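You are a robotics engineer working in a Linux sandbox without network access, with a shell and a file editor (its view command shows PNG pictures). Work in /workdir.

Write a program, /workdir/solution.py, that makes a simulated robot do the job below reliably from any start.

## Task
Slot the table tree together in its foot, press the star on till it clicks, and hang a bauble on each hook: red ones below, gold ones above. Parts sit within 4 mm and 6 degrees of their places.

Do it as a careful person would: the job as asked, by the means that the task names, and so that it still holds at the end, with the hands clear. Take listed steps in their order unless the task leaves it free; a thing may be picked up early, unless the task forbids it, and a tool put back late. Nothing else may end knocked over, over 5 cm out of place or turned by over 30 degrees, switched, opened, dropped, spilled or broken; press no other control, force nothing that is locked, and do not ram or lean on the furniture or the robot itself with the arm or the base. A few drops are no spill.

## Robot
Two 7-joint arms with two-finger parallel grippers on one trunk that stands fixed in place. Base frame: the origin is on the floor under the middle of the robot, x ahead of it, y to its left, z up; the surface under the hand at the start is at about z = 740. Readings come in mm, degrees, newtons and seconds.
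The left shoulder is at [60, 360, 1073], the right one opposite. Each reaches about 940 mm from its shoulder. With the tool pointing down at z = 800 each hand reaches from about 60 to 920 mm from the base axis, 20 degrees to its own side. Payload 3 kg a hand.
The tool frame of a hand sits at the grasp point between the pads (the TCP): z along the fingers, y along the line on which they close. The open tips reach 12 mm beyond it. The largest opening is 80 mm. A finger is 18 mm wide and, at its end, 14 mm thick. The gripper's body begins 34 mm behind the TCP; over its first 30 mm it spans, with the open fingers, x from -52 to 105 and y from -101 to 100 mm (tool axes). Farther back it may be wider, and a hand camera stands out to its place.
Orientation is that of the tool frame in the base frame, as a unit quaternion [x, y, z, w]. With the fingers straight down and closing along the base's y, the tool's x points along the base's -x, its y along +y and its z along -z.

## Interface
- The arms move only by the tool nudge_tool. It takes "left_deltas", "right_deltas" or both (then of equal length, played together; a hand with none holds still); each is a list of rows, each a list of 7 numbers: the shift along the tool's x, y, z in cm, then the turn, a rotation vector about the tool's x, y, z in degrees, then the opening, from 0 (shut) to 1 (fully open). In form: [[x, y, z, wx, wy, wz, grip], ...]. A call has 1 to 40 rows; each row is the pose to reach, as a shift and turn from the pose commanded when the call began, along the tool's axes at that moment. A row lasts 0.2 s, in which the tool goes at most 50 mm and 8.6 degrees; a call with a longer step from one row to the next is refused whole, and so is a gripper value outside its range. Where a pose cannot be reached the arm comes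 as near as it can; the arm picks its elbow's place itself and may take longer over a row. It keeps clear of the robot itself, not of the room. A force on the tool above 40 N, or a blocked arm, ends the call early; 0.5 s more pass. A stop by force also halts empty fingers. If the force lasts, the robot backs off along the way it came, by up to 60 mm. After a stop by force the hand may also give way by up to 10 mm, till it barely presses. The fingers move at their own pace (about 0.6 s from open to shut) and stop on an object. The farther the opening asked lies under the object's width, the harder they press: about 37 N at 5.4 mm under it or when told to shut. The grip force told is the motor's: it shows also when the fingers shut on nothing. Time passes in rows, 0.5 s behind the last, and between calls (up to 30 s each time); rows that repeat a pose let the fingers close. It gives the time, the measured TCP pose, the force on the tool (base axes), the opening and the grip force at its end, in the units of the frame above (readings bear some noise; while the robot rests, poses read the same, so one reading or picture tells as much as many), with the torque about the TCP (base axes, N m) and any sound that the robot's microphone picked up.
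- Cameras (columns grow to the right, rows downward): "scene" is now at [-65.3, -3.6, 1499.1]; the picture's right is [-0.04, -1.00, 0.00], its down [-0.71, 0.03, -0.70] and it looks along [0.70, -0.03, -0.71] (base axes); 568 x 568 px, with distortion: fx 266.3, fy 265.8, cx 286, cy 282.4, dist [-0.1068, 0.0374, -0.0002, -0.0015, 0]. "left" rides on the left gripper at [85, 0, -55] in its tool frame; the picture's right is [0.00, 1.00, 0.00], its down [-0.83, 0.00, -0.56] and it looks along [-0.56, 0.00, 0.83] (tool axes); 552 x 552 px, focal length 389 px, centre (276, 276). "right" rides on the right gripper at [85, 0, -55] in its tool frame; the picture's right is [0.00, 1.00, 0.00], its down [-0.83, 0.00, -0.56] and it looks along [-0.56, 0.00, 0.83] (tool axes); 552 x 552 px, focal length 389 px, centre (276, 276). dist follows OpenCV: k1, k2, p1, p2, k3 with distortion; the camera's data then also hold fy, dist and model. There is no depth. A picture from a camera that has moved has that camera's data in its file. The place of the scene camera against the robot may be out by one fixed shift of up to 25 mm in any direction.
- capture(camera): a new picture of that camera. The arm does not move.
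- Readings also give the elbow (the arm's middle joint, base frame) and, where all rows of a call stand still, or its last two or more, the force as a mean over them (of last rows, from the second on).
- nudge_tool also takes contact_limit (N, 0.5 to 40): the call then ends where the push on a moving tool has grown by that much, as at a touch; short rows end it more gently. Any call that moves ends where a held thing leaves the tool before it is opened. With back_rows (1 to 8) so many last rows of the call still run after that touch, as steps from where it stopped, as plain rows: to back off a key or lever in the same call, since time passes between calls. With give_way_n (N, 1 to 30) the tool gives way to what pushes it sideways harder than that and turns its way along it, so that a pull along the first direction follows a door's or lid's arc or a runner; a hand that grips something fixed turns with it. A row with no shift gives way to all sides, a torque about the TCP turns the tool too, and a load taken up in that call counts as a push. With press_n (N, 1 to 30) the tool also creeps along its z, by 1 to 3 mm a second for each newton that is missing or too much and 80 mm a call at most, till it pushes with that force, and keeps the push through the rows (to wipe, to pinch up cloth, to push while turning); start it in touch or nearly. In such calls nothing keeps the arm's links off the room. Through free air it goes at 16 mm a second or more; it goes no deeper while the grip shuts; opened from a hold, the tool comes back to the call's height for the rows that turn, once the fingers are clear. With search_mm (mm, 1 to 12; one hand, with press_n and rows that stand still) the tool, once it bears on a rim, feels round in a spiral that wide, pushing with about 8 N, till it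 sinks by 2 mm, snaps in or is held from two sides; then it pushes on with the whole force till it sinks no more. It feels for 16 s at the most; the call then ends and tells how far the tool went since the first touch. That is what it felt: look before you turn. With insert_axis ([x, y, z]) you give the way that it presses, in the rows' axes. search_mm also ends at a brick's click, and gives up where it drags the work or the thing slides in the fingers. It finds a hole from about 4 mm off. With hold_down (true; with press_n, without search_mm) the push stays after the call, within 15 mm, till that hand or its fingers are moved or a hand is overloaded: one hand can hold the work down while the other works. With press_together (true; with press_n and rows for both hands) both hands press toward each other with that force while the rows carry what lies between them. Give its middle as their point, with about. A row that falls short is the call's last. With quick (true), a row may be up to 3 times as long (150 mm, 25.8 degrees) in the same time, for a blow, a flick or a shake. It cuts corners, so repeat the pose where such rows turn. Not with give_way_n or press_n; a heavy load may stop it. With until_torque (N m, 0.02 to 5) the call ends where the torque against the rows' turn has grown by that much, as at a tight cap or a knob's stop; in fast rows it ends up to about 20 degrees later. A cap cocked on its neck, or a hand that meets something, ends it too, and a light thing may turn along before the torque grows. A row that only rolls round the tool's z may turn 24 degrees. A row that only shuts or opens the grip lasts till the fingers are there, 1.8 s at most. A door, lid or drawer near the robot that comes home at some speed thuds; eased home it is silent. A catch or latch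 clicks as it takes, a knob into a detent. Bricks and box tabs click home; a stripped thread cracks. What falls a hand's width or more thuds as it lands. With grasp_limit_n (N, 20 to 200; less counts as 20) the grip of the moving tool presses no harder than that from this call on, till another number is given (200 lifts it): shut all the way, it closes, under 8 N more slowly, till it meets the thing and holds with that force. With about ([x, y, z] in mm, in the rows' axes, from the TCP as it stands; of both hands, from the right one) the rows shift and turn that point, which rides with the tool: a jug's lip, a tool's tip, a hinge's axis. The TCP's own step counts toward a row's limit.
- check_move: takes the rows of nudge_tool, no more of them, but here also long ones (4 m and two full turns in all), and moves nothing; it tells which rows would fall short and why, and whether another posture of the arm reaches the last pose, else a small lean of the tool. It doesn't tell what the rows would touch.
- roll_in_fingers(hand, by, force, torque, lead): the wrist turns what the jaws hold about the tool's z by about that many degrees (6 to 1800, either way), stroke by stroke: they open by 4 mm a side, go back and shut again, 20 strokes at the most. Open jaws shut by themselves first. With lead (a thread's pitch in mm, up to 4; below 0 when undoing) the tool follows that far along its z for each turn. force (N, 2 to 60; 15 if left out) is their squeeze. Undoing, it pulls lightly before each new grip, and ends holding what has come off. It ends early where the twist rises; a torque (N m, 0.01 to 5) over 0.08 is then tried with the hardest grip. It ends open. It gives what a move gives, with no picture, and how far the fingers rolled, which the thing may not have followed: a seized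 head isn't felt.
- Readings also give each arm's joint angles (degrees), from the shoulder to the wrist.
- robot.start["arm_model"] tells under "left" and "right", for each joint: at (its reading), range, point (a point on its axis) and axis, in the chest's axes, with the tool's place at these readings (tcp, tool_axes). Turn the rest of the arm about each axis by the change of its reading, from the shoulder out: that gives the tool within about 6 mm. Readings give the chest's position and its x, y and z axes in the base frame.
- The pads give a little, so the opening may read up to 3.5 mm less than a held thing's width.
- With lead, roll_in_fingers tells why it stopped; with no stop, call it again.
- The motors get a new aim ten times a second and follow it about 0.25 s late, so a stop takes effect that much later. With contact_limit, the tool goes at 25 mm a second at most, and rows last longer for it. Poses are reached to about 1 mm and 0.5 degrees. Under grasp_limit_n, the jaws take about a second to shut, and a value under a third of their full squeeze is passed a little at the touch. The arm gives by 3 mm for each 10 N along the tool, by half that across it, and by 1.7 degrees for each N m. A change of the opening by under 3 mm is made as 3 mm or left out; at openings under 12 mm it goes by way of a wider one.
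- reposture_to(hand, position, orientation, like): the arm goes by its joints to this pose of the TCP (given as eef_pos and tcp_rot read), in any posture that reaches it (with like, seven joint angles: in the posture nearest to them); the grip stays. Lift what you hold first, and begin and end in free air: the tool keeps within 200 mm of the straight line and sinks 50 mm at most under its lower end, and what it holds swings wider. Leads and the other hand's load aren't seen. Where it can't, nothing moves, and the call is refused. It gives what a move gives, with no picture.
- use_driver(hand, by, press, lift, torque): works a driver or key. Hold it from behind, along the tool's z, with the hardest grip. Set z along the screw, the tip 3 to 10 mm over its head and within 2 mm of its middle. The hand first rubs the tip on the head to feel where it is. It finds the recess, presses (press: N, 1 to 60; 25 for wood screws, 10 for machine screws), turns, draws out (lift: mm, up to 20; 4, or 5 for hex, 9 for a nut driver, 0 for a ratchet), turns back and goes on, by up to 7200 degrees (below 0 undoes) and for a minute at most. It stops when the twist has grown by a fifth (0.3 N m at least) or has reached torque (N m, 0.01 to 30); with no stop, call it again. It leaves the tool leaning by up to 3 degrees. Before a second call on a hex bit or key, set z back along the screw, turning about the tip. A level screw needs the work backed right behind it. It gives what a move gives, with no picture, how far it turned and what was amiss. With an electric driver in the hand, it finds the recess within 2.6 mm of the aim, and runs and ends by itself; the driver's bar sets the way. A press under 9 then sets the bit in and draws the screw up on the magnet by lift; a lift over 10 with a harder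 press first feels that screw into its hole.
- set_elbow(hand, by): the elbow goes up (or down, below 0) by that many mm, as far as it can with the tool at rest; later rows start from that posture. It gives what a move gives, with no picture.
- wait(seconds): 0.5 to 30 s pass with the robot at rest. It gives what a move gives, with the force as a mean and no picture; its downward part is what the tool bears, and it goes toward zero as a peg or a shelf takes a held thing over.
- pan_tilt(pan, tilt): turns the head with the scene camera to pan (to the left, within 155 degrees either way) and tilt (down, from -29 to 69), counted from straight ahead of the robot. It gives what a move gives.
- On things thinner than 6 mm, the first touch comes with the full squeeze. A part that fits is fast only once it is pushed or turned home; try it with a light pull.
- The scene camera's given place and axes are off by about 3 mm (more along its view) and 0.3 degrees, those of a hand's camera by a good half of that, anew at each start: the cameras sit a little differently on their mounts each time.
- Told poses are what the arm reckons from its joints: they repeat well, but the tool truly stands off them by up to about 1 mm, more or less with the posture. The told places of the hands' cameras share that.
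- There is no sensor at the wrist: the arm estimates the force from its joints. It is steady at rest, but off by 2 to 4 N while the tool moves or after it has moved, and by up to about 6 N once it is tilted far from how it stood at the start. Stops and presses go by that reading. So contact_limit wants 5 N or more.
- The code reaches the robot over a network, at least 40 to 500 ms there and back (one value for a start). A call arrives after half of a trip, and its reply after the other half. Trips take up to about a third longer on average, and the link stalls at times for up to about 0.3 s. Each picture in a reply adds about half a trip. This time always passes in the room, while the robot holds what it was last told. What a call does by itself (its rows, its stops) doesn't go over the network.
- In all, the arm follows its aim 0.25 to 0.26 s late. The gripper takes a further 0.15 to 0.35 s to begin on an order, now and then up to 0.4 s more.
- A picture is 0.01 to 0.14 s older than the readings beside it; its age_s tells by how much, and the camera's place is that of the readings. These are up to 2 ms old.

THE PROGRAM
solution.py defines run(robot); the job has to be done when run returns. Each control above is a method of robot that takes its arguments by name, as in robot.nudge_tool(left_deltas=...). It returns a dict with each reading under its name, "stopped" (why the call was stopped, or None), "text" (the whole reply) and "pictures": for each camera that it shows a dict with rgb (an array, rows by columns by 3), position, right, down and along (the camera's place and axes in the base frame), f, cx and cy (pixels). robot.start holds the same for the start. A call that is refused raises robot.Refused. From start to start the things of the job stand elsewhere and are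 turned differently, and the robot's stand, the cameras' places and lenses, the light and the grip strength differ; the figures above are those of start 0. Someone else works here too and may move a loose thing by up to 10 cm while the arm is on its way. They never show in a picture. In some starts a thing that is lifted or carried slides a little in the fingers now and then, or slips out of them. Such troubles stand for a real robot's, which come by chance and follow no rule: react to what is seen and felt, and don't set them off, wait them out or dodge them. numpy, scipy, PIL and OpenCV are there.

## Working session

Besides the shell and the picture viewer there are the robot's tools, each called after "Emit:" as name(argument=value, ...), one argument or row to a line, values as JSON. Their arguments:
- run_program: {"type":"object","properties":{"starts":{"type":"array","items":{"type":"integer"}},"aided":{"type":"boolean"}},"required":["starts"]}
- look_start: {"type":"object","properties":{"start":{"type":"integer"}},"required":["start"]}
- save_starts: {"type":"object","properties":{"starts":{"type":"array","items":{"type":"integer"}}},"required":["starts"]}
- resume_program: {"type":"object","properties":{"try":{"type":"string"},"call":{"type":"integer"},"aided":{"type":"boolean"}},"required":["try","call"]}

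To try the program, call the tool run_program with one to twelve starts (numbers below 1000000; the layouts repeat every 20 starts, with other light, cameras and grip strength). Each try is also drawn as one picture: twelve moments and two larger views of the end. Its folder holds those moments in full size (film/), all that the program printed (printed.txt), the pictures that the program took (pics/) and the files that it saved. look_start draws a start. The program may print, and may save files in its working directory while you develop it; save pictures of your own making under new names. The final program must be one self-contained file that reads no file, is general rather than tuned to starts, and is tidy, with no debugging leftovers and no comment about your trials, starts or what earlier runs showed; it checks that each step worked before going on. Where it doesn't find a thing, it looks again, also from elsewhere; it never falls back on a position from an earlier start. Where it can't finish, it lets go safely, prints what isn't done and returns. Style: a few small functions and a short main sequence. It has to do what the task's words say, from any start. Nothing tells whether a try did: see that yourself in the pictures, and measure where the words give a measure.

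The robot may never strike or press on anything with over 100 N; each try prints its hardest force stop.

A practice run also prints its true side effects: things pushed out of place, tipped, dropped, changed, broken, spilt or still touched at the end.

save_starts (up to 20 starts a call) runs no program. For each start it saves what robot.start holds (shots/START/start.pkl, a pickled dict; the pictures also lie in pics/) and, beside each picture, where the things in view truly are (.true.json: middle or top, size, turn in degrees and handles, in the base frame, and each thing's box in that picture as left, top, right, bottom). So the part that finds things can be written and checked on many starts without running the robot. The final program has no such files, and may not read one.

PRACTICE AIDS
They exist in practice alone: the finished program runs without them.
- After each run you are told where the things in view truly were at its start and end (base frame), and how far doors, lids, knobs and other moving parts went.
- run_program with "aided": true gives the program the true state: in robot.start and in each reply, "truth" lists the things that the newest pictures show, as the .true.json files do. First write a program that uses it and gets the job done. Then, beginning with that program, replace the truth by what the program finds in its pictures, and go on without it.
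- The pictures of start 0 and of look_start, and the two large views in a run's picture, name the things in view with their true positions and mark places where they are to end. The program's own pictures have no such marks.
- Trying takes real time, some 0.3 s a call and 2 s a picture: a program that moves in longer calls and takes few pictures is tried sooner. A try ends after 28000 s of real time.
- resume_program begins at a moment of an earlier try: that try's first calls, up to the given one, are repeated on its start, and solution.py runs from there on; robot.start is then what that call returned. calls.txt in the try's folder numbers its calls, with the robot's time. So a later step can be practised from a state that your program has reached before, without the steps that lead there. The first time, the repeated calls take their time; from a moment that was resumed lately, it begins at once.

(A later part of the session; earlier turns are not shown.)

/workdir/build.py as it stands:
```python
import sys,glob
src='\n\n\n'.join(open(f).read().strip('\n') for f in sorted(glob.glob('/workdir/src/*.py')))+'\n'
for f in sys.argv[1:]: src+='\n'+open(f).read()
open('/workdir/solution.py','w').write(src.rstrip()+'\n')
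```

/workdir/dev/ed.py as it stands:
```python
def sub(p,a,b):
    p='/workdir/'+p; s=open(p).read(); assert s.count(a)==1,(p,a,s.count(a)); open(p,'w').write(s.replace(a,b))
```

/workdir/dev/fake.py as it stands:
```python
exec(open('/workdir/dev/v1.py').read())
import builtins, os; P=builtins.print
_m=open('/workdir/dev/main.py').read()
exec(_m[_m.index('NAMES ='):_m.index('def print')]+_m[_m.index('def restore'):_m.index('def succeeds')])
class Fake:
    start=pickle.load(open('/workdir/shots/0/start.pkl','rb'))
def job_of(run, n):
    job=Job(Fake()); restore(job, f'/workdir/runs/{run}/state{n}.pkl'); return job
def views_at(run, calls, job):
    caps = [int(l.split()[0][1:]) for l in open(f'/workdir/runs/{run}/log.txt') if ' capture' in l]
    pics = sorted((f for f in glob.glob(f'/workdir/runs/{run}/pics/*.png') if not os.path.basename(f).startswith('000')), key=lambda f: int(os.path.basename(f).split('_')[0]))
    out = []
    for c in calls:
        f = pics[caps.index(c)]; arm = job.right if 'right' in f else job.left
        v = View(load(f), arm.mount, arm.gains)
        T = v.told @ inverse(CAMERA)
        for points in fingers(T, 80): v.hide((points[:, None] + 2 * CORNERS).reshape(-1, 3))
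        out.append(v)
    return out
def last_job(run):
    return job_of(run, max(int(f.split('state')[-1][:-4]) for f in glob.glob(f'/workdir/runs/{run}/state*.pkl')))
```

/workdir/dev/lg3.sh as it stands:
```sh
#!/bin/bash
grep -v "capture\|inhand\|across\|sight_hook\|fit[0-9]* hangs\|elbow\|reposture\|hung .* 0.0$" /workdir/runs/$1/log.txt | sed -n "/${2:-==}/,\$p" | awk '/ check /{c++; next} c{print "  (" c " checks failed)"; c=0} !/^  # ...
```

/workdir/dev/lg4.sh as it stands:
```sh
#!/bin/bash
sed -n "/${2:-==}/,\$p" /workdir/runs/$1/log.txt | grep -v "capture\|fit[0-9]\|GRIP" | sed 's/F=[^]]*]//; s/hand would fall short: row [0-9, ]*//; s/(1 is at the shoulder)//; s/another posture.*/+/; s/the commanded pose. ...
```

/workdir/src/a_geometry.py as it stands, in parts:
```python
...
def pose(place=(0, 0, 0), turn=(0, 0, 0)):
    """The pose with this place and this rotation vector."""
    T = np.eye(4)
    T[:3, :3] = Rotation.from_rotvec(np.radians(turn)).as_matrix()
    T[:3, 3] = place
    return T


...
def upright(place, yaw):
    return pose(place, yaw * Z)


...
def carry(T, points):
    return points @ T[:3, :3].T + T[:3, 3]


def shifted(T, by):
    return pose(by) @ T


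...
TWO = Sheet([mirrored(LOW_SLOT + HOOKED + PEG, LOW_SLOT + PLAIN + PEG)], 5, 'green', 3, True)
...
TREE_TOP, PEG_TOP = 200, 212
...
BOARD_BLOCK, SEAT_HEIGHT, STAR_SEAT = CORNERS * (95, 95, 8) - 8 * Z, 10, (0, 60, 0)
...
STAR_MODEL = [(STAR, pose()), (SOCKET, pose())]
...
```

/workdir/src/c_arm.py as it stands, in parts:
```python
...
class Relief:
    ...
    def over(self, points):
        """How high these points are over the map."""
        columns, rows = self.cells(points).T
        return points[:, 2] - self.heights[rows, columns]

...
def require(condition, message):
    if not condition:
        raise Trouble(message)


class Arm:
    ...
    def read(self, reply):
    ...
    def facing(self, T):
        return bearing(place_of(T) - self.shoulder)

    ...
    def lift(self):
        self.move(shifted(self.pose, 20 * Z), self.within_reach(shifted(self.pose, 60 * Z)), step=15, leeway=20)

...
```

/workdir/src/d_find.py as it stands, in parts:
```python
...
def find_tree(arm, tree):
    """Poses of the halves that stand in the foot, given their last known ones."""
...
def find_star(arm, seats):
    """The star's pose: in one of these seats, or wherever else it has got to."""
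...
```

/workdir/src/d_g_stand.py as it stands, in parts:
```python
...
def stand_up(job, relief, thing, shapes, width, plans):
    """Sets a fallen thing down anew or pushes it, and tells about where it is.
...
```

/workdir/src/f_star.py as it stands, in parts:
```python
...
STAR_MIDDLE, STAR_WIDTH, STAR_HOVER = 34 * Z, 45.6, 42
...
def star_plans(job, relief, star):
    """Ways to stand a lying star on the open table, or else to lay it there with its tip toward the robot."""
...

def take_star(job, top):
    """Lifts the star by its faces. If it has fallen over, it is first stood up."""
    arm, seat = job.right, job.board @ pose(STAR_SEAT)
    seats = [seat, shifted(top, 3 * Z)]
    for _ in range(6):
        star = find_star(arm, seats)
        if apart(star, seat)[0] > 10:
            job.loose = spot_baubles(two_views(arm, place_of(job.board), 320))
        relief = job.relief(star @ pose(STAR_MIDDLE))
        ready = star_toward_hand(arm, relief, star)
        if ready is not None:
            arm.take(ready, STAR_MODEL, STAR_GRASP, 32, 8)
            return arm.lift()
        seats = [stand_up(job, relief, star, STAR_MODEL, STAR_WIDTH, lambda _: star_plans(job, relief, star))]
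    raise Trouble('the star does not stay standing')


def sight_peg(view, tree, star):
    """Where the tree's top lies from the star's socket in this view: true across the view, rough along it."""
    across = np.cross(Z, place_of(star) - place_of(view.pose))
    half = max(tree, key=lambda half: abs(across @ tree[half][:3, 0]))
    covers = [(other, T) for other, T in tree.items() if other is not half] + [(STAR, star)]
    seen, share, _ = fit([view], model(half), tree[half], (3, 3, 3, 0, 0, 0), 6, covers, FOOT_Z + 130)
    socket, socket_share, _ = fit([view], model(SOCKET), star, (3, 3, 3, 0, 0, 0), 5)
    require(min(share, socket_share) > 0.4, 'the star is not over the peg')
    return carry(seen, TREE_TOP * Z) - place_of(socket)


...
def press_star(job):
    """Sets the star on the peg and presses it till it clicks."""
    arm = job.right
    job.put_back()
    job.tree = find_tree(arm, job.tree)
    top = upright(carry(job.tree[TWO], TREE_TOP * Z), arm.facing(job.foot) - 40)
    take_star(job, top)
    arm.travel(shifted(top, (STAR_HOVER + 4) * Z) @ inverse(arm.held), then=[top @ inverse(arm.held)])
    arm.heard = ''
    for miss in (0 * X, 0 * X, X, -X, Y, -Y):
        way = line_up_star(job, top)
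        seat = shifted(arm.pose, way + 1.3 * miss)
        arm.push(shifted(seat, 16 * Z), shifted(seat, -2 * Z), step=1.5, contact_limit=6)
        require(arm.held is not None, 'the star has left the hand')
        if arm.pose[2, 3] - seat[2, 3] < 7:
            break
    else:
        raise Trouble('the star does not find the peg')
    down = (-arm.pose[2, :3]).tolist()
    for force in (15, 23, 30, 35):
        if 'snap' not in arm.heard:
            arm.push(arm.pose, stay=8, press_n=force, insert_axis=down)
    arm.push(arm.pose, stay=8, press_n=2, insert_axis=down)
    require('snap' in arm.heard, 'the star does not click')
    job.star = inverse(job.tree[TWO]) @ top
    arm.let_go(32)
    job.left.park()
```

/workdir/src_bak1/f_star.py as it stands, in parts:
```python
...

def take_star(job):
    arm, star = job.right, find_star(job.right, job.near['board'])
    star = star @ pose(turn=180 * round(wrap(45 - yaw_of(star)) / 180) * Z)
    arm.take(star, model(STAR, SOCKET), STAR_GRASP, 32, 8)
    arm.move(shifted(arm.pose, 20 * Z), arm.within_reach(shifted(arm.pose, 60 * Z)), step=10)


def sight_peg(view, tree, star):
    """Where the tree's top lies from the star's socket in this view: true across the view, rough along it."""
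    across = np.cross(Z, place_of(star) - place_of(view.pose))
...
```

```bash
cd /workdir && cat > /tmp/e.py <<'EOF'
exec(open('/workdir/dev/ed.py').read())
sub('src/f_star.py', '''def take_star(job, top):
    """Lifts the star by its faces. If it has fallen over, it is first stood up."""
    arm, seat = job.right, job.board @ pose(STAR_SEAT)
    seats = [seat, shifted(top, 3 * Z)]
    for _ in range(6):
        star = find_star(arm, seats)
''', '''def take_star(job):
    """Lifts the star by its faces, standing it up first if it has fallen over. Gives its goal on the tree's top."""
    arm = job.right
    star = seat = job.board @ pose(STAR_SEAT)
    for _ in range(6):
        job.tree = find_tree(arm, job.tree)
        top = upright(carry(job.tree[TWO], TREE_TOP * Z), arm.facing(job.foot) - 40)
        star = find_star(arm, [star, shifted(top, 3 * Z)])
''')
sub('src/f_star.py', '''            return arm.lift()
        seats = [stand_up(job, relief, star, STAR_MODEL, STAR_WIDTH, lambda _: star_plans(job, relief, star))]
''', '''            arm.lift()
            return top
        star = stand_up(job, relief, star, STAR_MODEL, STAR_WIDTH, lambda _: star_plans(job, relief, star))
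''')
sub('src/f_star.py', '''    job.tree = find_tree(arm, job.tree)
    top = upright(carry(job.tree[TWO], TREE_TOP * Z), arm.facing(job.foot) - 40)
    take_star(job, top)
''', '''    top = take_star(job)
''')
sub('src/f_star.py', "require(min(share, socket_share) > 0.4,", "require(share > 0.55 and socket_share > 0.4,")
EOF
python /tmp/e.py; python build.py dev/log.py dev/main.py
```

```text
(no output)
```

Emit:
run_program(
  starts=[1010,1011,1012,1013,1014,1015,1016,1017,1018,1019],
)

```text
start 1010: the program ran to its end; ended at 799 s after 551 calls; force stops 0; side effects: none; picture: runs/104_start1010/film.png
truly, at the start (base frame, mm): tree foot middle [728.0, -25.0, 750.0], turned -120.0 degrees; four-hook tree half middle [843.0, 180.0, 844.0], turned -138.0 degrees; two-hook tree half middle [806.0, 254.0, 850.0], turned -138.0 degrees; hanging bauble middle [451.0, -23.0, 776.0], turned -142.0 degrees; hanging bauble middle [440.0, -107.0, 776.0], turned -142.0 degrees; hanging bauble middle [403.0, -59.0, 776.0], turned -142.0 degrees; hanging bauble middle [488.0, -70.0, 776.0], turned -142.0 degrees; hanging bauble middle [356.0, -96.0, 776.0], turned -142.0 degrees; hanging bauble middle [392.0, -143.0, 776.0], turned -142.0 degrees; tree star middle [477.0, -154.0, 785.0], turned 128.0 degrees; bauble board middle [440.0, -107.0, 751.0], turned -142.0 degrees
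truly, at the end (base frame, mm): tree foot middle [724.0, -23.0, 750.0], turned -128.0 degrees; four-hook tree half middle [724.0, -23.0, 846.0], turned -128.0 degrees; two-hook tree half middle [716.0, -17.0, 852.0], turned 141.0 degrees; hanging bauble middle [679.0, -82.0, 795.0], turned -128.0 degrees; hanging bauble middle [664.0, 25.0, 795.0], turned 141.0 degrees; hanging bauble middle [677.0, 15.0, 855.0], turned 141.0 degrees; hanging bauble middle [687.0, -72.0, 855.0], turned -128.0 degrees; hanging bauble middle [769.0, 35.0, 795.0], turned 52.0 degrees; hanging bauble middle [761.0, 25.0, 855.0], turned 52.0 degrees; tree star middle [724.0, -23.0, 975.0], turned 68.0 degrees; bauble board middle [440.0, -107.0, 751.0], turned -142.0 degrees
The tree is done.

start 1011: the program ran to its end; ended at 771 s after 530 calls; force stops 0; side effects: none; picture: runs/104_start1011/film.png
truly, at the start (base frame, mm): tree foot middle [728.0, -5.0, 750.0], turned -158.0 degrees; four-hook tree half middle [944.0, 93.0, 844.0], turned -105.0 degrees; two-hook tree half middle [872.0, 134.0, 850.0], turned -105.0 degrees; hanging bauble middle [528.0, -88.0, 776.0], turned -134.0 degrees; hanging bauble middle [530.0, -173.0, 776.0], turned -134.0 degrees; hanging bauble middle [487.0, -132.0, 776.0], turned -134.0 degrees; hanging bauble middle [572.0, -130.0, 776.0], turned -134.0 degrees; hanging bauble middle [445.0, -175.0, 776.0], turned -134.0 degrees; hanging bauble middle [489.0, -216.0, 776.0], turned -134.0 degrees; tree star middle [574.0, -214.0, 785.0], turned 136.0 degrees; bauble board middle [530.0, -173.0, 751.0], turned -134.0 degrees
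truly, at the end (base frame, mm): tree foot middle [731.0, -4.0, 750.0], turned -157.0 degrees; four-hook tree half middle [730.0, -4.0, 846.0], turned -157.0 degrees; two-hook tree half middle [726.0, 6.0, 852.0], turned 112.0 degrees; hanging bauble middle [659.0, -34.0, 795.0], turned -157.0 degrees; hanging bauble middle [702.0, 66.0, 795.0], turned 112.0 degrees; hanging bauble middle [707.0, 53.0, 855.0], turned 112.0 degrees; hanging bauble middle [674.0, -28.0, 855.0], turned -157.0 degrees; hanging bauble middle [800.0, 25.0, 795.0], turned 23.0 degrees; hanging bauble middle [787.0, 20.0, 855.0], turned 23.0 degrees; tree star middle [730.0, -4.0, 975.0], turned 78.0 degrees; bauble board middle [531.0, -173.0, 751.0], turned -134.0 degrees
The tree is done.

start 1012: the program ran to its end; ended at 2457 s after 1643 calls; force stops 0; side effects: tree bauble2 on the floor; picture: runs/104_start1012/film.png
truly, at the start (base frame, mm): tree foot middle [701.0, -38.0, 750.0], turned -162.0 degrees; four-hook tree half middle [861.0, 140.0, 844.0], turned -111.0 degrees; two-hook tree half middle [794.0, 189.0, 850.0], turned -111.0 degrees; hanging bauble middle [474.0, 2.0, 776.0], turned -134.0 degrees; hanging bauble middle [475.0, -83.0, 776.0], turned -134.0 degrees; hanging bauble middle [432.0, -41.0, 776.0], turned -134.0 degrees; hanging bauble middle [517.0, -40.0, 776.0], turned -134.0 degrees; hanging bauble middle [390.0, -84.0, 776.0], turned -134.0 degrees; hanging bauble middle [433.0, -126.0, 776.0], turned -134.0 degrees; tree star middle [518.0, -125.0, 785.0], turned 136.0 degrees; bauble board middle [475.0, -83.0, 751.0], turned -134.0 degrees
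truly, at the end (base frame, mm): tree foot middle [701.0, -39.0, 750.0], turned -163.0 degrees; four-hook tree half middle [701.0, -39.0, 846.0], turned -162.0 degrees; two-hook tree half middle [698.0, -29.0, 852.0], turned 106.0 degrees; hanging bauble middle [679.0, 33.0, 795.0], turned 106.0 degrees; hanging bauble middle [682.0, 21.0, 856.0], turned 104.0 degrees; hanging bauble middle [642.0, -58.0, 855.0], turned -161.0 degrees; hanging bauble middle [774.0, -16.0, 795.0], turned 18.0 degrees; hanging bauble middle [760.0, -21.0, 855.0], turned 18.0 degrees; tree star middle [701.0, -40.0, 975.0], turned 75.0 degrees; bauble board middle [475.0, -83.0, 751.0], turned -134.0 degrees
hang_bauble: stopped in row 5 (right hand): the held thing left the tool; the commanded pose is now the measur
hang_bauble: stopped in row 17 (right hand): the held thing left the tool; the commanded pose is now the measu
hang_bauble: the red bauble is nowhere to be seen
hang_bauble: the red bauble is nowhere to be seen
hang_bauble: the red bauble is nowhere to be seen
hang_bauble: the red bauble is nowhere to be seen
hang_bauble: the red bauble is nowhere to be seen
hang_bauble: the red bauble is nowhere to be seen
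hang_bauble: the red bauble is nowhere to be seen
hang_bauble: the red bauble is nowhere to be seen
hang_bauble: the red bauble is nowhere to be seen
hang_bauble: the red bauble is nowhere to be seen
hang_bauble: the red bauble is nowhere to be seen
hang_bauble: the red bauble is nowhere to be seen
hang_bauble: the red bauble is nowhere to be seen
hang_bauble: the red bauble is nowhere to be seen
hang_bauble: the red bauble is nowhere to be seen
hang_bauble: the red bauble is nowhere to be seen
hang_bauble: the red bauble is nowhere to be seen
hang_bauble: the red bauble is nowhere to be seen
hang_bauble: the red bauble is nowhere to be seen
hang_bauble: the red bauble is nowhere to be seen
hang_bauble: the red bauble is nowhere to be seen
hang_bauble: the red bauble is nowhere to be seen
hang_bauble: the red bauble is nowhere to be seen
Not done: hang a red bauble on the near side.

start 1013: the program ran to its end; ended at 758 s after 514 calls; force stops 0; side effects: none; picture: runs/104_start1013/film.png
truly, at the start (base frame, mm): tree foot middle [679.0, -4.0, 750.0], turned -113.0 degrees; four-hook tree half middle [840.0, 128.0, 844.0], turned -161.0 degrees; two-hook tree half middle [834.0, 210.0, 850.0], turned -161.0 degrees; hanging bauble middle [484.0, -47.0, 776.0], turned -115.0 degrees; hanging bauble middle [512.0, -127.0, 776.0], turned -115.0 degrees; hanging bauble middle [458.0, -102.0, 776.0], turned -115.0 degrees; hanging bauble middle [538.0, -73.0, 776.0], turned -115.0 degrees; hanging bauble middle [432.0, -156.0, 776.0], turned -115.0 degrees; hanging bauble middle [487.0, -182.0, 776.0], turned -115.0 degrees; tree star middle [567.0, -153.0, 785.0], turned 155.0 degrees; bauble board middle [512.0, -127.0, 751.0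], turned -115.0 degrees; tree board middle [842.0, 171.0, 748.0], turned -161.0 degrees
truly, at the end (base frame, mm): tree foot middle [679.0, -5.0, 750.0], turned -116.0 degrees; four-hook tree half middle [679.0, -5.0, 846.0], turned -115.0 degrees; two-hook tree half middle [669.0, 0.0, 852.0], turned 154.0 degrees; hanging bauble middle [647.0, -74.0, 795.0], turned -115.0 degrees; hanging bauble middle [610.0, 29.0, 795.0], turned 154.0 degrees; hanging bauble middle [625.0, 22.0, 855.0], turned 154.0 degrees; hanging bauble middle [653.0, -63.0, 855.0], turned -118.0 degrees; hanging bauble middle [711.0, 64.0, 795.0], turned 65.0 degrees; hanging bauble middle [705.0, 51.0, 855.0], turned 65.0 degrees; tree star middle [679.0, -5.0, 975.0], turned 75.0 degrees; bauble board middle [512.0, -127.0, 751.0], turned -115.0 degrees
The tree is done.

start 1014: the program ran to its end; ended at 982 s after 579 calls; force stops 0; side effects: none; picture: runs/104_start1014/film.png
truly, at the start (base frame, mm): tree foot middle [723.0, -13.0, 750.0], turned -137.0 degrees; four-hook tree half middle [851.0, 168.0, 844.0], turned -100.0 degrees; two-hook tree half middle [776.0, 202.0, 850.0], turned -100.0 degrees; hanging bauble middle [553.0, -22.0, 776.0], turned -145.0 degrees; hanging bauble middle [538.0, -106.0, 776.0], turned -145.0 degrees; hanging bauble middle [504.0, -57.0, 776.0], turned -145.0 degrees; hanging bauble middle [587.0, -71.0, 776.0], turned -145.0 degrees; hanging bauble middle [455.0, -92.0, 776.0], turned -145.0 degrees; hanging bauble middle [489.0, -141.0, 776.0], turned -145.0 degrees; tree star middle [573.0, -155.0, 785.0], turned 125.0 degrees; tree board middle [814.0, 190.0, 748.0], turned -100.0 degrees; bauble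 board middle [538.0, -106.0, 751.0], turned -145.0 degrees
truly, at the end (base frame, mm): tree foot middle [727.0, -10.0, 750.0], turned -137.0 degrees; four-hook tree half middle [726.0, -11.0, 846.0], turned -137.0 degrees; two-hook tree half middle [720.0, -3.0, 852.0], turned 133.0 degrees; hanging bauble middle [672.0, -62.0, 795.0], turned -137.0 degrees; hanging bauble middle [676.0, 45.0, 795.0], turned 133.0 degrees; hanging bauble middle [686.0, 34.0, 855.0], turned 133.0 degrees; hanging bauble middle [681.0, -53.0, 855.0], turned -137.0 degrees; hanging bauble middle [781.0, 41.0, 795.0], turned 43.0 degrees; hanging bauble middle [771.0, 31.0, 855.0], turned 43.0 degrees; tree star middle [727.0, -11.0, 975.0], turned 77.0 degrees; bauble board middle [538.0, -106.0, 751.0], turned -145.0 degrees
The tree is done.

start 1015: the program ran to its end; ended at 918 s after 588 calls; force stops 0; side effects: none; picture: runs/104_start1015/film.png
truly, at the start (base frame, mm): tree foot middle [741.0, 5.0, 750.0], turned -133.0 degrees; four-hook tree half middle [865.0, 197.0, 844.0], turned -105.0 degrees; two-hook tree half middle [793.0, 238.0, 850.0], turned -105.0 degrees; hanging bauble middle [565.0, -89.0, 776.0], turned -172.0 degrees; hanging bauble middle [514.0, -157.0, 776.0], turned -172.0 degrees; hanging bauble middle [506.0, -98.0, 776.0], turned -172.0 degrees; hanging bauble middle [574.0, -148.0, 776.0], turned -172.0 degrees; hanging bauble middle [446.0, -107.0, 776.0], turned -172.0 degrees; hanging bauble middle [455.0, -166.0, 776.0], turned -172.0 degrees; tree star middle [523.0, -217.0, 785.0], turned 98.0 degrees; bauble board middle [514.0, -157.0, 751.0], turned -172.0 degrees; tree board middle [831.0,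 223.0, 748.0], turned -105.0 degrees
truly, at the end (base frame, mm): tree foot middle [741.0, 3.0, 750.0], turned -127.0 degrees; four-hook tree half middle [741.0, 2.0, 846.0], turned -126.0 degrees; two-hook tree half middle [732.0, 9.0, 852.0], turned 143.0 degrees; hanging bauble middle [697.0, -57.0, 795.0], turned -126.0 degrees; hanging bauble middle [681.0, 48.0, 795.0], turned 143.0 degrees; hanging bauble middle [692.0, 40.0, 855.0], turned 143.0 degrees; hanging bauble middle [705.0, -46.0, 855.0], turned -126.0 degrees; hanging bauble middle [784.0, 62.0, 795.0], turned 54.0 degrees; hanging bauble middle [776.0, 51.0, 855.0], turned 54.0 degrees; tree star middle [741.0, 2.0, 975.0], turned 84.0 degrees; bauble board middle [514.0, -157.0, 751.0], turned -172.0 degrees
press_star: the star is nowhere to be seen
The tree is done.

start 1016: the program ran to its end; ended at 869 s after 529 calls; force stops 0; side effects: none; picture: runs/104_start1016/film.png
truly, at the start (base frame, mm): tree foot middle [673.0, 7.0, 750.0], turned -137.0 degrees; four-hook tree half middle [903.0, 86.0, 844.0], turned -115.0 degrees; two-hook tree half middle [840.0, 140.0, 850.0], turned -115.0 degrees; hanging bauble middle [584.0, -61.0, 776.0], turned -149.0 degrees; hanging bauble middle [563.0, -143.0, 776.0], turned -149.0 degrees; hanging bauble middle [532.0, -92.0, 776.0], turned -149.0 degrees; hanging bauble middle [615.0, -113.0, 776.0], turned -149.0 degrees; hanging bauble middle [481.0, -123.0, 776.0], turned -149.0 degrees; hanging bauble middle [512.0, -174.0, 776.0], turned -149.0 degrees; tree star middle [594.0, -195.0, 785.0], turned 121.0 degrees; bauble board middle [563.0, -143.0, 751.0], turned -149.0 degrees; tree board middle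 [874.0, 118.0, 748.0], turned -115.0 degrees
truly, at the end (base frame, mm): tree foot middle [672.0, 4.0, 750.0], turned -139.0 degrees; four-hook tree half middle [672.0, 4.0, 846.0], turned -138.0 degrees; two-hook tree half middle [665.0, 13.0, 852.0], turned 130.0 degrees; hanging bauble middle [615.0, -46.0, 795.0], turned -139.0 degrees; hanging bauble middle [623.0, 62.0, 795.0], turned 130.0 degrees; hanging bauble middle [632.0, 51.0, 855.0], turned 130.0 degrees; hanging bauble middle [625.0, -37.0, 855.0], turned -139.0 degrees; hanging bauble middle [729.0, 55.0, 795.0], turned 42.0 degrees; hanging bauble middle [719.0, 46.0, 855.0], turned 42.0 degrees; tree star middle [672.0, 5.0, 975.0], turned 78.0 degrees; bauble board middle [563.0, -143.0, 751.0], turned -149.0 degrees
The tree is done.

start 1017: the program ran to its end; ended at 812 s after 541 calls; force stops 0; side effects: none; picture: runs/104_start1017/film.png
truly, at the start (base frame, mm): tree foot middle [719.0, -28.0, 750.0], turned -116.0 degrees; four-hook tree half middle [836.0, 115.0, 844.0], turned -135.0 degrees; two-hook tree half middle [794.0, 187.0, 850.0], turned -135.0 degrees; hanging bauble middle [564.0, -138.0, 776.0], turned -149.0 degrees; hanging bauble middle [544.0, -221.0, 776.0], turned -149.0 degrees; hanging bauble middle [513.0, -169.0, 776.0], turned -149.0 degrees; hanging bauble middle [595.0, -190.0, 776.0], turned -149.0 degrees; hanging bauble middle [461.0, -200.0, 776.0], turned -149.0 degrees; hanging bauble middle [492.0, -252.0, 776.0], turned -149.0 degrees; tree star middle [575.0, -272.0, 785.0], turned 121.0 degrees; bauble board middle [544.0, -221.0, 751.0], turned -149.0 degrees; tree board middle [819.0, 155.0, 748.0],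 turned -135.0 degrees
truly, at the end (base frame, mm): tree foot middle [721.0, -30.0, 750.0], turned -117.0 degrees; four-hook tree half middle [721.0, -30.0, 846.0], turned -118.0 degrees; two-hook tree half middle [711.0, -25.0, 852.0], turned 153.0 degrees; hanging bauble middle [686.0, -96.0, 795.0], turned -118.0 degrees; hanging bauble middle [654.0, 4.0, 795.0], turned 153.0 degrees; hanging bauble middle [666.0, -2.0, 855.0], turned 154.0 degrees; hanging bauble middle [693.0, -83.0, 855.0], turned -118.0 degrees; hanging bauble middle [756.0, 36.0, 795.0], turned 62.0 degrees; hanging bauble middle [749.0, 23.0, 855.0], turned 62.0 degrees; tree star middle [721.0, -29.0, 975.0], turned 76.0 degrees; bauble board middle [544.0, -221.0, 751.0], turned -149.0 degrees
The tree is done.

start 1018: the program ran to its end; ended at 1165 s after 700 calls; force stops 0; side effects: none; picture: runs/104_start1018/film.png
truly, at the start (base frame, mm): tree foot middle [677.0, 27.0, 750.0], turned -146.0 degrees; four-hook tree half middle [910.0, 83.0, 844.0], turned -115.0 degrees; two-hook tree half middle [846.0, 136.0, 850.0], turned -115.0 degrees; hanging bauble middle [516.0, -99.0, 776.0], turned -145.0 degrees; hanging bauble middle [502.0, -182.0, 776.0], turned -145.0 degrees; hanging bauble middle [467.0, -133.0, 776.0], turned -145.0 degrees; hanging bauble middle [551.0, -147.0, 776.0], turned -145.0 degrees; hanging bauble middle [418.0, -168.0, 776.0], turned -145.0 degrees; hanging bauble middle [453.0, -217.0, 776.0], turned -145.0 degrees; tree star middle [537.0, -231.0, 785.0], turned 125.0 degrees; bauble board middle [502.0, -182.0, 751.0], turned -145.0 degrees; tree board middle [880.0, 115.0, 748.0], turned -115.0 degrees
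truly, at the end (base frame, mm): tree foot middle [677.0, 25.0, 750.0], turned -142.0 degrees; four-hook tree half middle [676.0, 25.0, 846.0], turned -142.0 degrees; two-hook tree half middle [670.0, 34.0, 852.0], turned 127.0 degrees; hanging bauble middle [631.0, 86.0, 795.0], turned 127.0 degrees; hanging bauble middle [736.0, 72.0, 795.0], turned 38.0 degrees; hanging bauble middle [726.0, 64.0, 855.0], turned 38.0 degrees; hanging bauble middle [628.0, -13.0, 855.0], turned -142.0 degrees; hanging bauble middle [614.0, -23.0, 795.0], turned 42.0 degrees; hanging bauble middle [640.0, 76.0, 855.0], turned -53.0 degrees; tree star middle [676.0, 25.0, 975.0], turned 84.0 degrees; bauble board middle [502.0, -182.0, 751.0], turned -145.0 degrees
hang_bauble: stopped in row 5 (right hand): the held thing left the tool; the commanded pose is now the measur
The tree is done.

start 1019: the program ran to its end; ended at 822 s after 503 calls; force stops 0; side effects: none; picture: runs/104_start1019/film.png
truly, at the start (base frame, mm): tree foot middle [731.0, 2.0, 750.0], turned -169.0 degrees; four-hook tree half middle [848.0, 162.0, 844.0], turned -125.0 degrees; two-hook tree half middle [794.0, 225.0, 850.0], turned -125.0 degrees; hanging bauble middle [545.0, -33.0, 776.0], turned -133.0 degrees; hanging bauble middle [548.0, -118.0, 776.0], turned -133.0 degrees; hanging bauble middle [504.0, -77.0, 776.0], turned -133.0 degrees; hanging bauble middle [589.0, -74.0, 776.0], turned -133.0 degrees; hanging bauble middle [463.0, -120.0, 776.0], turned -133.0 degrees; hanging bauble middle [507.0, -161.0, 776.0], turned -133.0 degrees; tree star middle [592.0, -159.0, 785.0], turned 137.0 degrees; bauble board middle [548.0, -118.0, 751.0], turned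 -133.0 degrees; tree board middle [824.0, 198.0, 748.0], turned -125.0 degrees
truly, at the end (base frame, mm): tree foot middle [733.0, 3.0, 750.0], turned -173.0 degrees; four-hook tree half middle [733.0, 4.0, 846.0], turned -173.0 degrees; two-hook tree half middle [731.0, 15.0, 852.0], turned 97.0 degrees; hanging bauble middle [658.0, -5.0, 795.0], turned -173.0 degrees; hanging bauble middle [723.0, 79.0, 795.0], turned 97.0 degrees; hanging bauble middle [724.0, 67.0, 855.0], turned 98.0 degrees; hanging bauble middle [670.0, -4.0, 855.0], turned -172.0 degrees; hanging bauble middle [808.0, 13.0, 795.0], turned 7.0 degrees; hanging bauble middle [794.0, 11.0, 855.0], turned 7.0 degrees; tree star middle [733.0, 4.0, 975.0], turned 76.0 degrees; bauble board middle [547.0, -117.0, 751.0], turned -133.0 degrees
The tree is done.
```

```bash
cd /workdir && dev/lg3.sh 104_start1015 "== press_star" 130 | sed -n 1,34p; n=$(grep -n "held thing left" runs/104_start1012/log.txt | head -1 | cut -d: -f1); m=$(grep -n "held thing left" runs/104_start1012/log.txt | tail -1 | cut -d: -f1); for k in $n $m; do echo; sed -n "$((k-14)),$((k))p" runs/104_start1012/log.txt | grep -v "capture" | sed 's/F=[^]]*]//; s/hand would fall short: row [0-9, ]*//; s/(1 is at the shoulder)//; s/\.[0-9]\([] ,]\)/\1/g; s/  */ /g' | cut -c1-170; done; ls runs/104_start1015/*.jpg
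```

```text
== press_star [] call 154 t 248.8
 TRUE []
 tree 0.93 [742. 5 746] -133.3
 fit12 interlock green n=2 share=0.92 [741 5 746] yaw -133 tilt [ 0 -0. ]
 fit13 find_star gold n=2 share=0.54 [ 523 -216 756] yaw -171 tilt [0 0]
 fit14 find_star gold n=2 share=0.05 [743 4 949] yaw -10 tilt [0. 0.]
 r[ 447. -107. 767.]y6t0 r[566. -89. 766.]y7t0 r[ 515. -157. 767.]y7t1 g[ 456. -165. 767.]y174t114 g[ 576. -147. 765.]y8t0 g[507. 
 spot_anyhow 0.41 [ 505 -221 797] yaw -53 tilt [-157 -2]
 r[ 516. -157. 765.]y-172t1 r[566. -88. 766.]y82t74 g[506. -97. 766.]y-69t16 g[ 456. -165. 764.]y-55t142 g[ 577. -148. 764.]y-169t
 r[ 446. -108. 768.]y-130t116 r[ 515. -156. 766.]y-32t78 r[566. -87. 765.]y8t1 g[506. -99. 767.]y-137t80 g[ 455. -165. 765.]y88t25
 spot_anyhow 0.37 [ 541 -218. 800] yaw -171 tilt [152 -7]
 g[506. -97. 767.]y93t45 g[ 575. -149. 765.]y-66t126
 
 r[ 447. -107. 767.]y-20t109 r[565. -90. 768.]y-63t88 r[ 515. -157. 767.]y7t2 g[507. -97. 765.]y-34t99 g[ 576. -148. 765.]y-63t91 
 spot_anyhow 0.44 [ 530 -215 742] yaw -35 tilt [-14 16]
 r[566. -89. 766.]y118t91 r[ 516. -157. 765.]y-171t0 g[506. -97. 767.]y121t119 g[ 456. -165. 764.]y-172t136 g[ 577. -148. 764.]y10
 r[ 446. -108. 768.]y-131t114 r[ 515. -155. 765.]y8t0 r[566. -87. 766.]y-172t1 g[ 505. -100. 769.]y-144t85 g[ 455. -165. 766.]y86t
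 spot_anyhow 0.34 [ 521 -217 755] yaw -72 tilt [-25 3]
 r[566. -90. 766.]y177t3
 r[ 447. -107. 767.]y-180t124 r[ 515. -157. 767.]y3t3 r[565. -90. 767.]y157t106 g[ 456. -165. 766.]y-127t123 g[507. -98. 766.]y-53
press_star: the star is nowhere to be seen
 tree 0.93 [741 5 746] -133.3
 fit15 interlock green n=2 share=0.93 [741 5 746] yaw -133 tilt [ 0 -0. ]
 fit16 find_star gold n=2 share=0.57 [ 523 -216 756] yaw -171 tilt [0 0]
 fit17 take gold n=1 share=0.69 [ 523 -216 756. ] yaw 8 tilt [-0 -0]
 #232 GRIP right w=8 t=390 p=[522, -217, 793]
 fit18 line_up_star gold n=1 share=0.61 [740 5 987] yaw -12 tilt [-0 0]
 fit19 sight_peg green n=1 share=0.98 [741 5 746] yaw -133 tilt [ 0 -0. ]
 fit20 sight_peg gold n=1 share=1.00 [743 4 986] yaw -12 tilt [-0 -0]
 fit21 sight_peg green n=1 share=1.00 [741 5 745] yaw -133 tilt [ 0 -0. ]
 fit22 sight_peg gold n=1 share=1.00 [741 5 987] yaw -12 tilt [-0 0]
 fit23 line_up_star gold n=1 share=0.61 [741 5 966] yaw -12 tilt [-0 0]
 fit24 sight_peg green n=1 share=0.98 [741 5 746] yaw -133 tilt [ 0 -0. ]
 fit25 sight_peg gold n=1 share=1.00 [742 5 965] yaw -12 tilt [-0 0]

 fit48 interlock green n=2 share=0.78 [700 -37 745] yaw -153 tilt [ 0 -0. ]
 #326 t=545 r 8 p=[452, -86, 867] w=80 q=[-97, -13, 135, 144, 17, 25, 18] 
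 #329 t=548 r 11 p=[463, -103, 867] w=80 q=[-108, -12, 142, 143, 20, 26, -44] 
 spot_baubles r[474. 2. 766.]y45t1 r[476. -84. 767.]y-135t1 g[432. -42. 767.]y47t0 g[517. -40. 766.]y45t0
 #331 elbow right 553 [-66, -48, 101, 138, 70, 53, -76] None
 #333 t=556 r 10 p=[439, -102, 840] w=33 q=[-53, -57, 110, 148, 139, 30, -80] 
 fit49 take red n=1 share=0.74 [475 -83 766] yaw 44 tilt [-0 0]
 #335 t=558 r 4 p=[472, -86, 830] w=33 q=[-62, -61, 108, 145, 134, 50, -96] 
 #336 t=561 r 9 {'contact_limit': 10} p=[473, -85, 795] w=33 q=[-65, -64, 113, 143, 142, 51, -99] 
 #337 GRIP right w=18 t=563 p=[473, -85, 795]
 #337 t=563 r 4 p=[473, -85, 795] w=18 q=[-65, -64, 113, 143, 142, 51, -99] 
 #338 t=565 r 5 p=[473, -85, 854] w=0 q=[-59, -59, 104, 147, 132, 49, -95] stopped in row 5 (right hand): the held thing left the tool; the commanded pose is now the meas

 #466 t=766 r 12 p=[475, -115, 858] w=80 q=[0, 12, 29, 143, -18, 24, 43] 
 #469 t=770 r 11 p=[485, -132, 859] w=80 q=[-14, 14, 40, 143, -17, 24, -18] 
 spot_baubles r[ 491. -113. 769.]y-124t99 g[517. -40. 766.]y-135t1
 #474 t=779 r 27 p=[532, -121, 818] w=41 q=[-10, 45, 35, 102, -4, 75, 35] 
 fit72 take red n=1 share=0.91 [ 490 -112 769. ] yaw -123 tilt [-97 36]
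 #476 t=781 r 4 p=[494, -114, 807] w=41 q=[-16, 39, 38, 118, 8, 58, 44] 
 #477 t=783 r 9 {'contact_limit': 10} p=[494, -114, 771] w=41 q=[-14, 44, 35, 116, 6, 55, 43] 
 #478 GRIP right w=24 t=785 p=[494, -114, 771]
 #478 t=785 r 4 p=[494, -114, 771] w=24 q=[-15, 44, 35, 116, 6, 55, 43] 
 #479 t=787 r 5 p=[494, -115, 831] w=24 q=[-17, 36, 38, 118, 10, 60, 43] 
 #481 t=792 r 21 p=[390, -84, 862] w=0 q=[-27, 10, 63, 161, 1, -4, -27] heard: thud | stopped in row 17 (right hand): the held thing left the tool; the commanded pose is 
hang_bauble: stopped in row 17 (right hand): the held thing left the tool; the commanded pose is now the measured one
runs/104_start1015/fit13.jpg
runs/104_start1015/fit14.jpg
runs/104_start1015/fit16.jpg
runs/104_start1015/fit29.jpg
runs/104_start1015/fit30.jpg
runs/104_start1015/fit40.jpg
runs/104_start1015/fit49.jpg
runs/104_start1015/fit50.jpg
runs/104_start1015/fit60.jpg
runs/104_start1015/fit69.jpg
runs/104_start1015/fit80.jpg
```

View /workdir/runs/104_start1015/fit13.jpg

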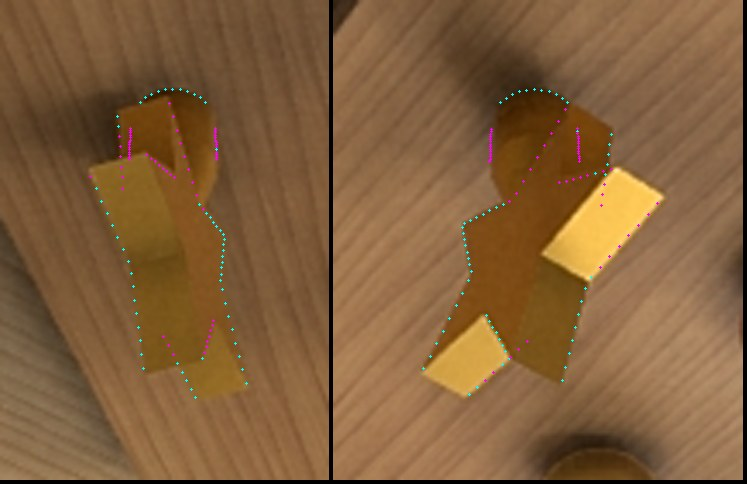

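```bash
cd /workdir && grep -H "find_star" runs/09[0-9]*/log.txt runs/10*/log.txt | sed 's/runs.//; s/.log.txt://; s/find_star gold n=2//; s/tilt.*//' | awk '{for(i=1;i<=NF;i++) if($i ~ /^share=/){s=substr($i,7)}; if(s>0.12 && s<0.62) print s, $0}' | sort -n | cut -c6-100; cat dev/v19.py | head -30
```

```text
100_start207  fit17  share=0.13 [ 604.5 -185.1  755.8] yaw -121.6 
096_start343  fit5  share=0.27 [621.5   4.1 751.5] yaw 90.6 
104_start1015  fit13  share=0.54 [ 523.5 -216.9  756.8] yaw -171.6 
097_start395  fit22  share=0.55 [614.6  48.5 747.3] yaw 90.5 
104_start1015  fit16  share=0.57 [ 523.4 -216.9  756.9] yaw -171.4 
096_start343  fit20  share=0.59 [587.2   2.7 741.8] yaw -148.7 
097_start395  fit24  share=0.59 [581.   49.2 739.4] yaw -148.3 
100_start205  fit14  share=0.59 [ 508.4 -160.2  755.4] yaw -150.3 
096_start343  fit7  share=0.60 [591.6   6.3 741.3] yaw 26.6 
102_start1005  fit12  share=0.60 [ 507.8 -160.8  756.2] yaw -150.8 
095_start343  fit7  share=0.61 [619.6  92.9 741. ] yaw -29.4 
102_start1002  fit12  share=0.61 [ 539.7 -172.4  756.6] yaw -130.0 
104_start1016  fit13  share=0.61 [ 593.5 -194.8  757.1] yaw -148.8 
exec(open('/workdir/dev/fake.py').read())
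import re
def pics_of(run):
    caps = [int(l.split()[0][1:]) for l in open(f'/workdir/runs/{run}/log.txt') if ' capture' in l]
    pics = sorted((f for f in glob.glob(f'/workdir/runs/{run}/pics/*.png') if not os.path.basename(f).startswith('000')), key=lambda f: int(os.path.basename(f).split('_')[0]))
    return dict(zip(caps,pics))
if __name__=='__main__':
  for run in sorted(os.path.basename(r) for r in glob.glob('/workdir/runs/08[01]*')):
    L=open(f'/workdir/runs/{run}/log.txt').read().splitlines(); pics=pics_of(run); job=last_job(run); out=[]
    for i,l in enumerate(L):
        m=re.search(r'sight_hook (gold|red)',l)
        if not m: continue
        v=View(load(pics[int(L[i-1].split()[0][1:])]), job.right.mount); T=v.told@inverse(CAMERA)
        for points in fingers(T, 18.5): v.hide((points[:, None] + 2 * CORNERS).reshape(-1, 3))
        ring=T@inverse(RING_GRASP)@pose(BALL_DROP*Z)
        shapes=[(s, pose(-BALL_DROP*Z)@loc) for s,loc in bauble_model(m[1])]
        seen,share,_=max((fit([v],shapes,ring@pose(turn=t*Y),(1.5,1,2,5,8,0),5) for t in (0,-15,15)),key=lambda f:f[1])
        D=inverse(ring)@seen
        out.append(f'{m[1][0]} {share:.2f} {place_of(D).round(1)[[0,2]].tolist()} p{turn_of(D)[1]:.0f} top{carry(D,7.5*Z)[0]:.1f}')
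    if out: P(run[4:], ' | '.join(out))
```

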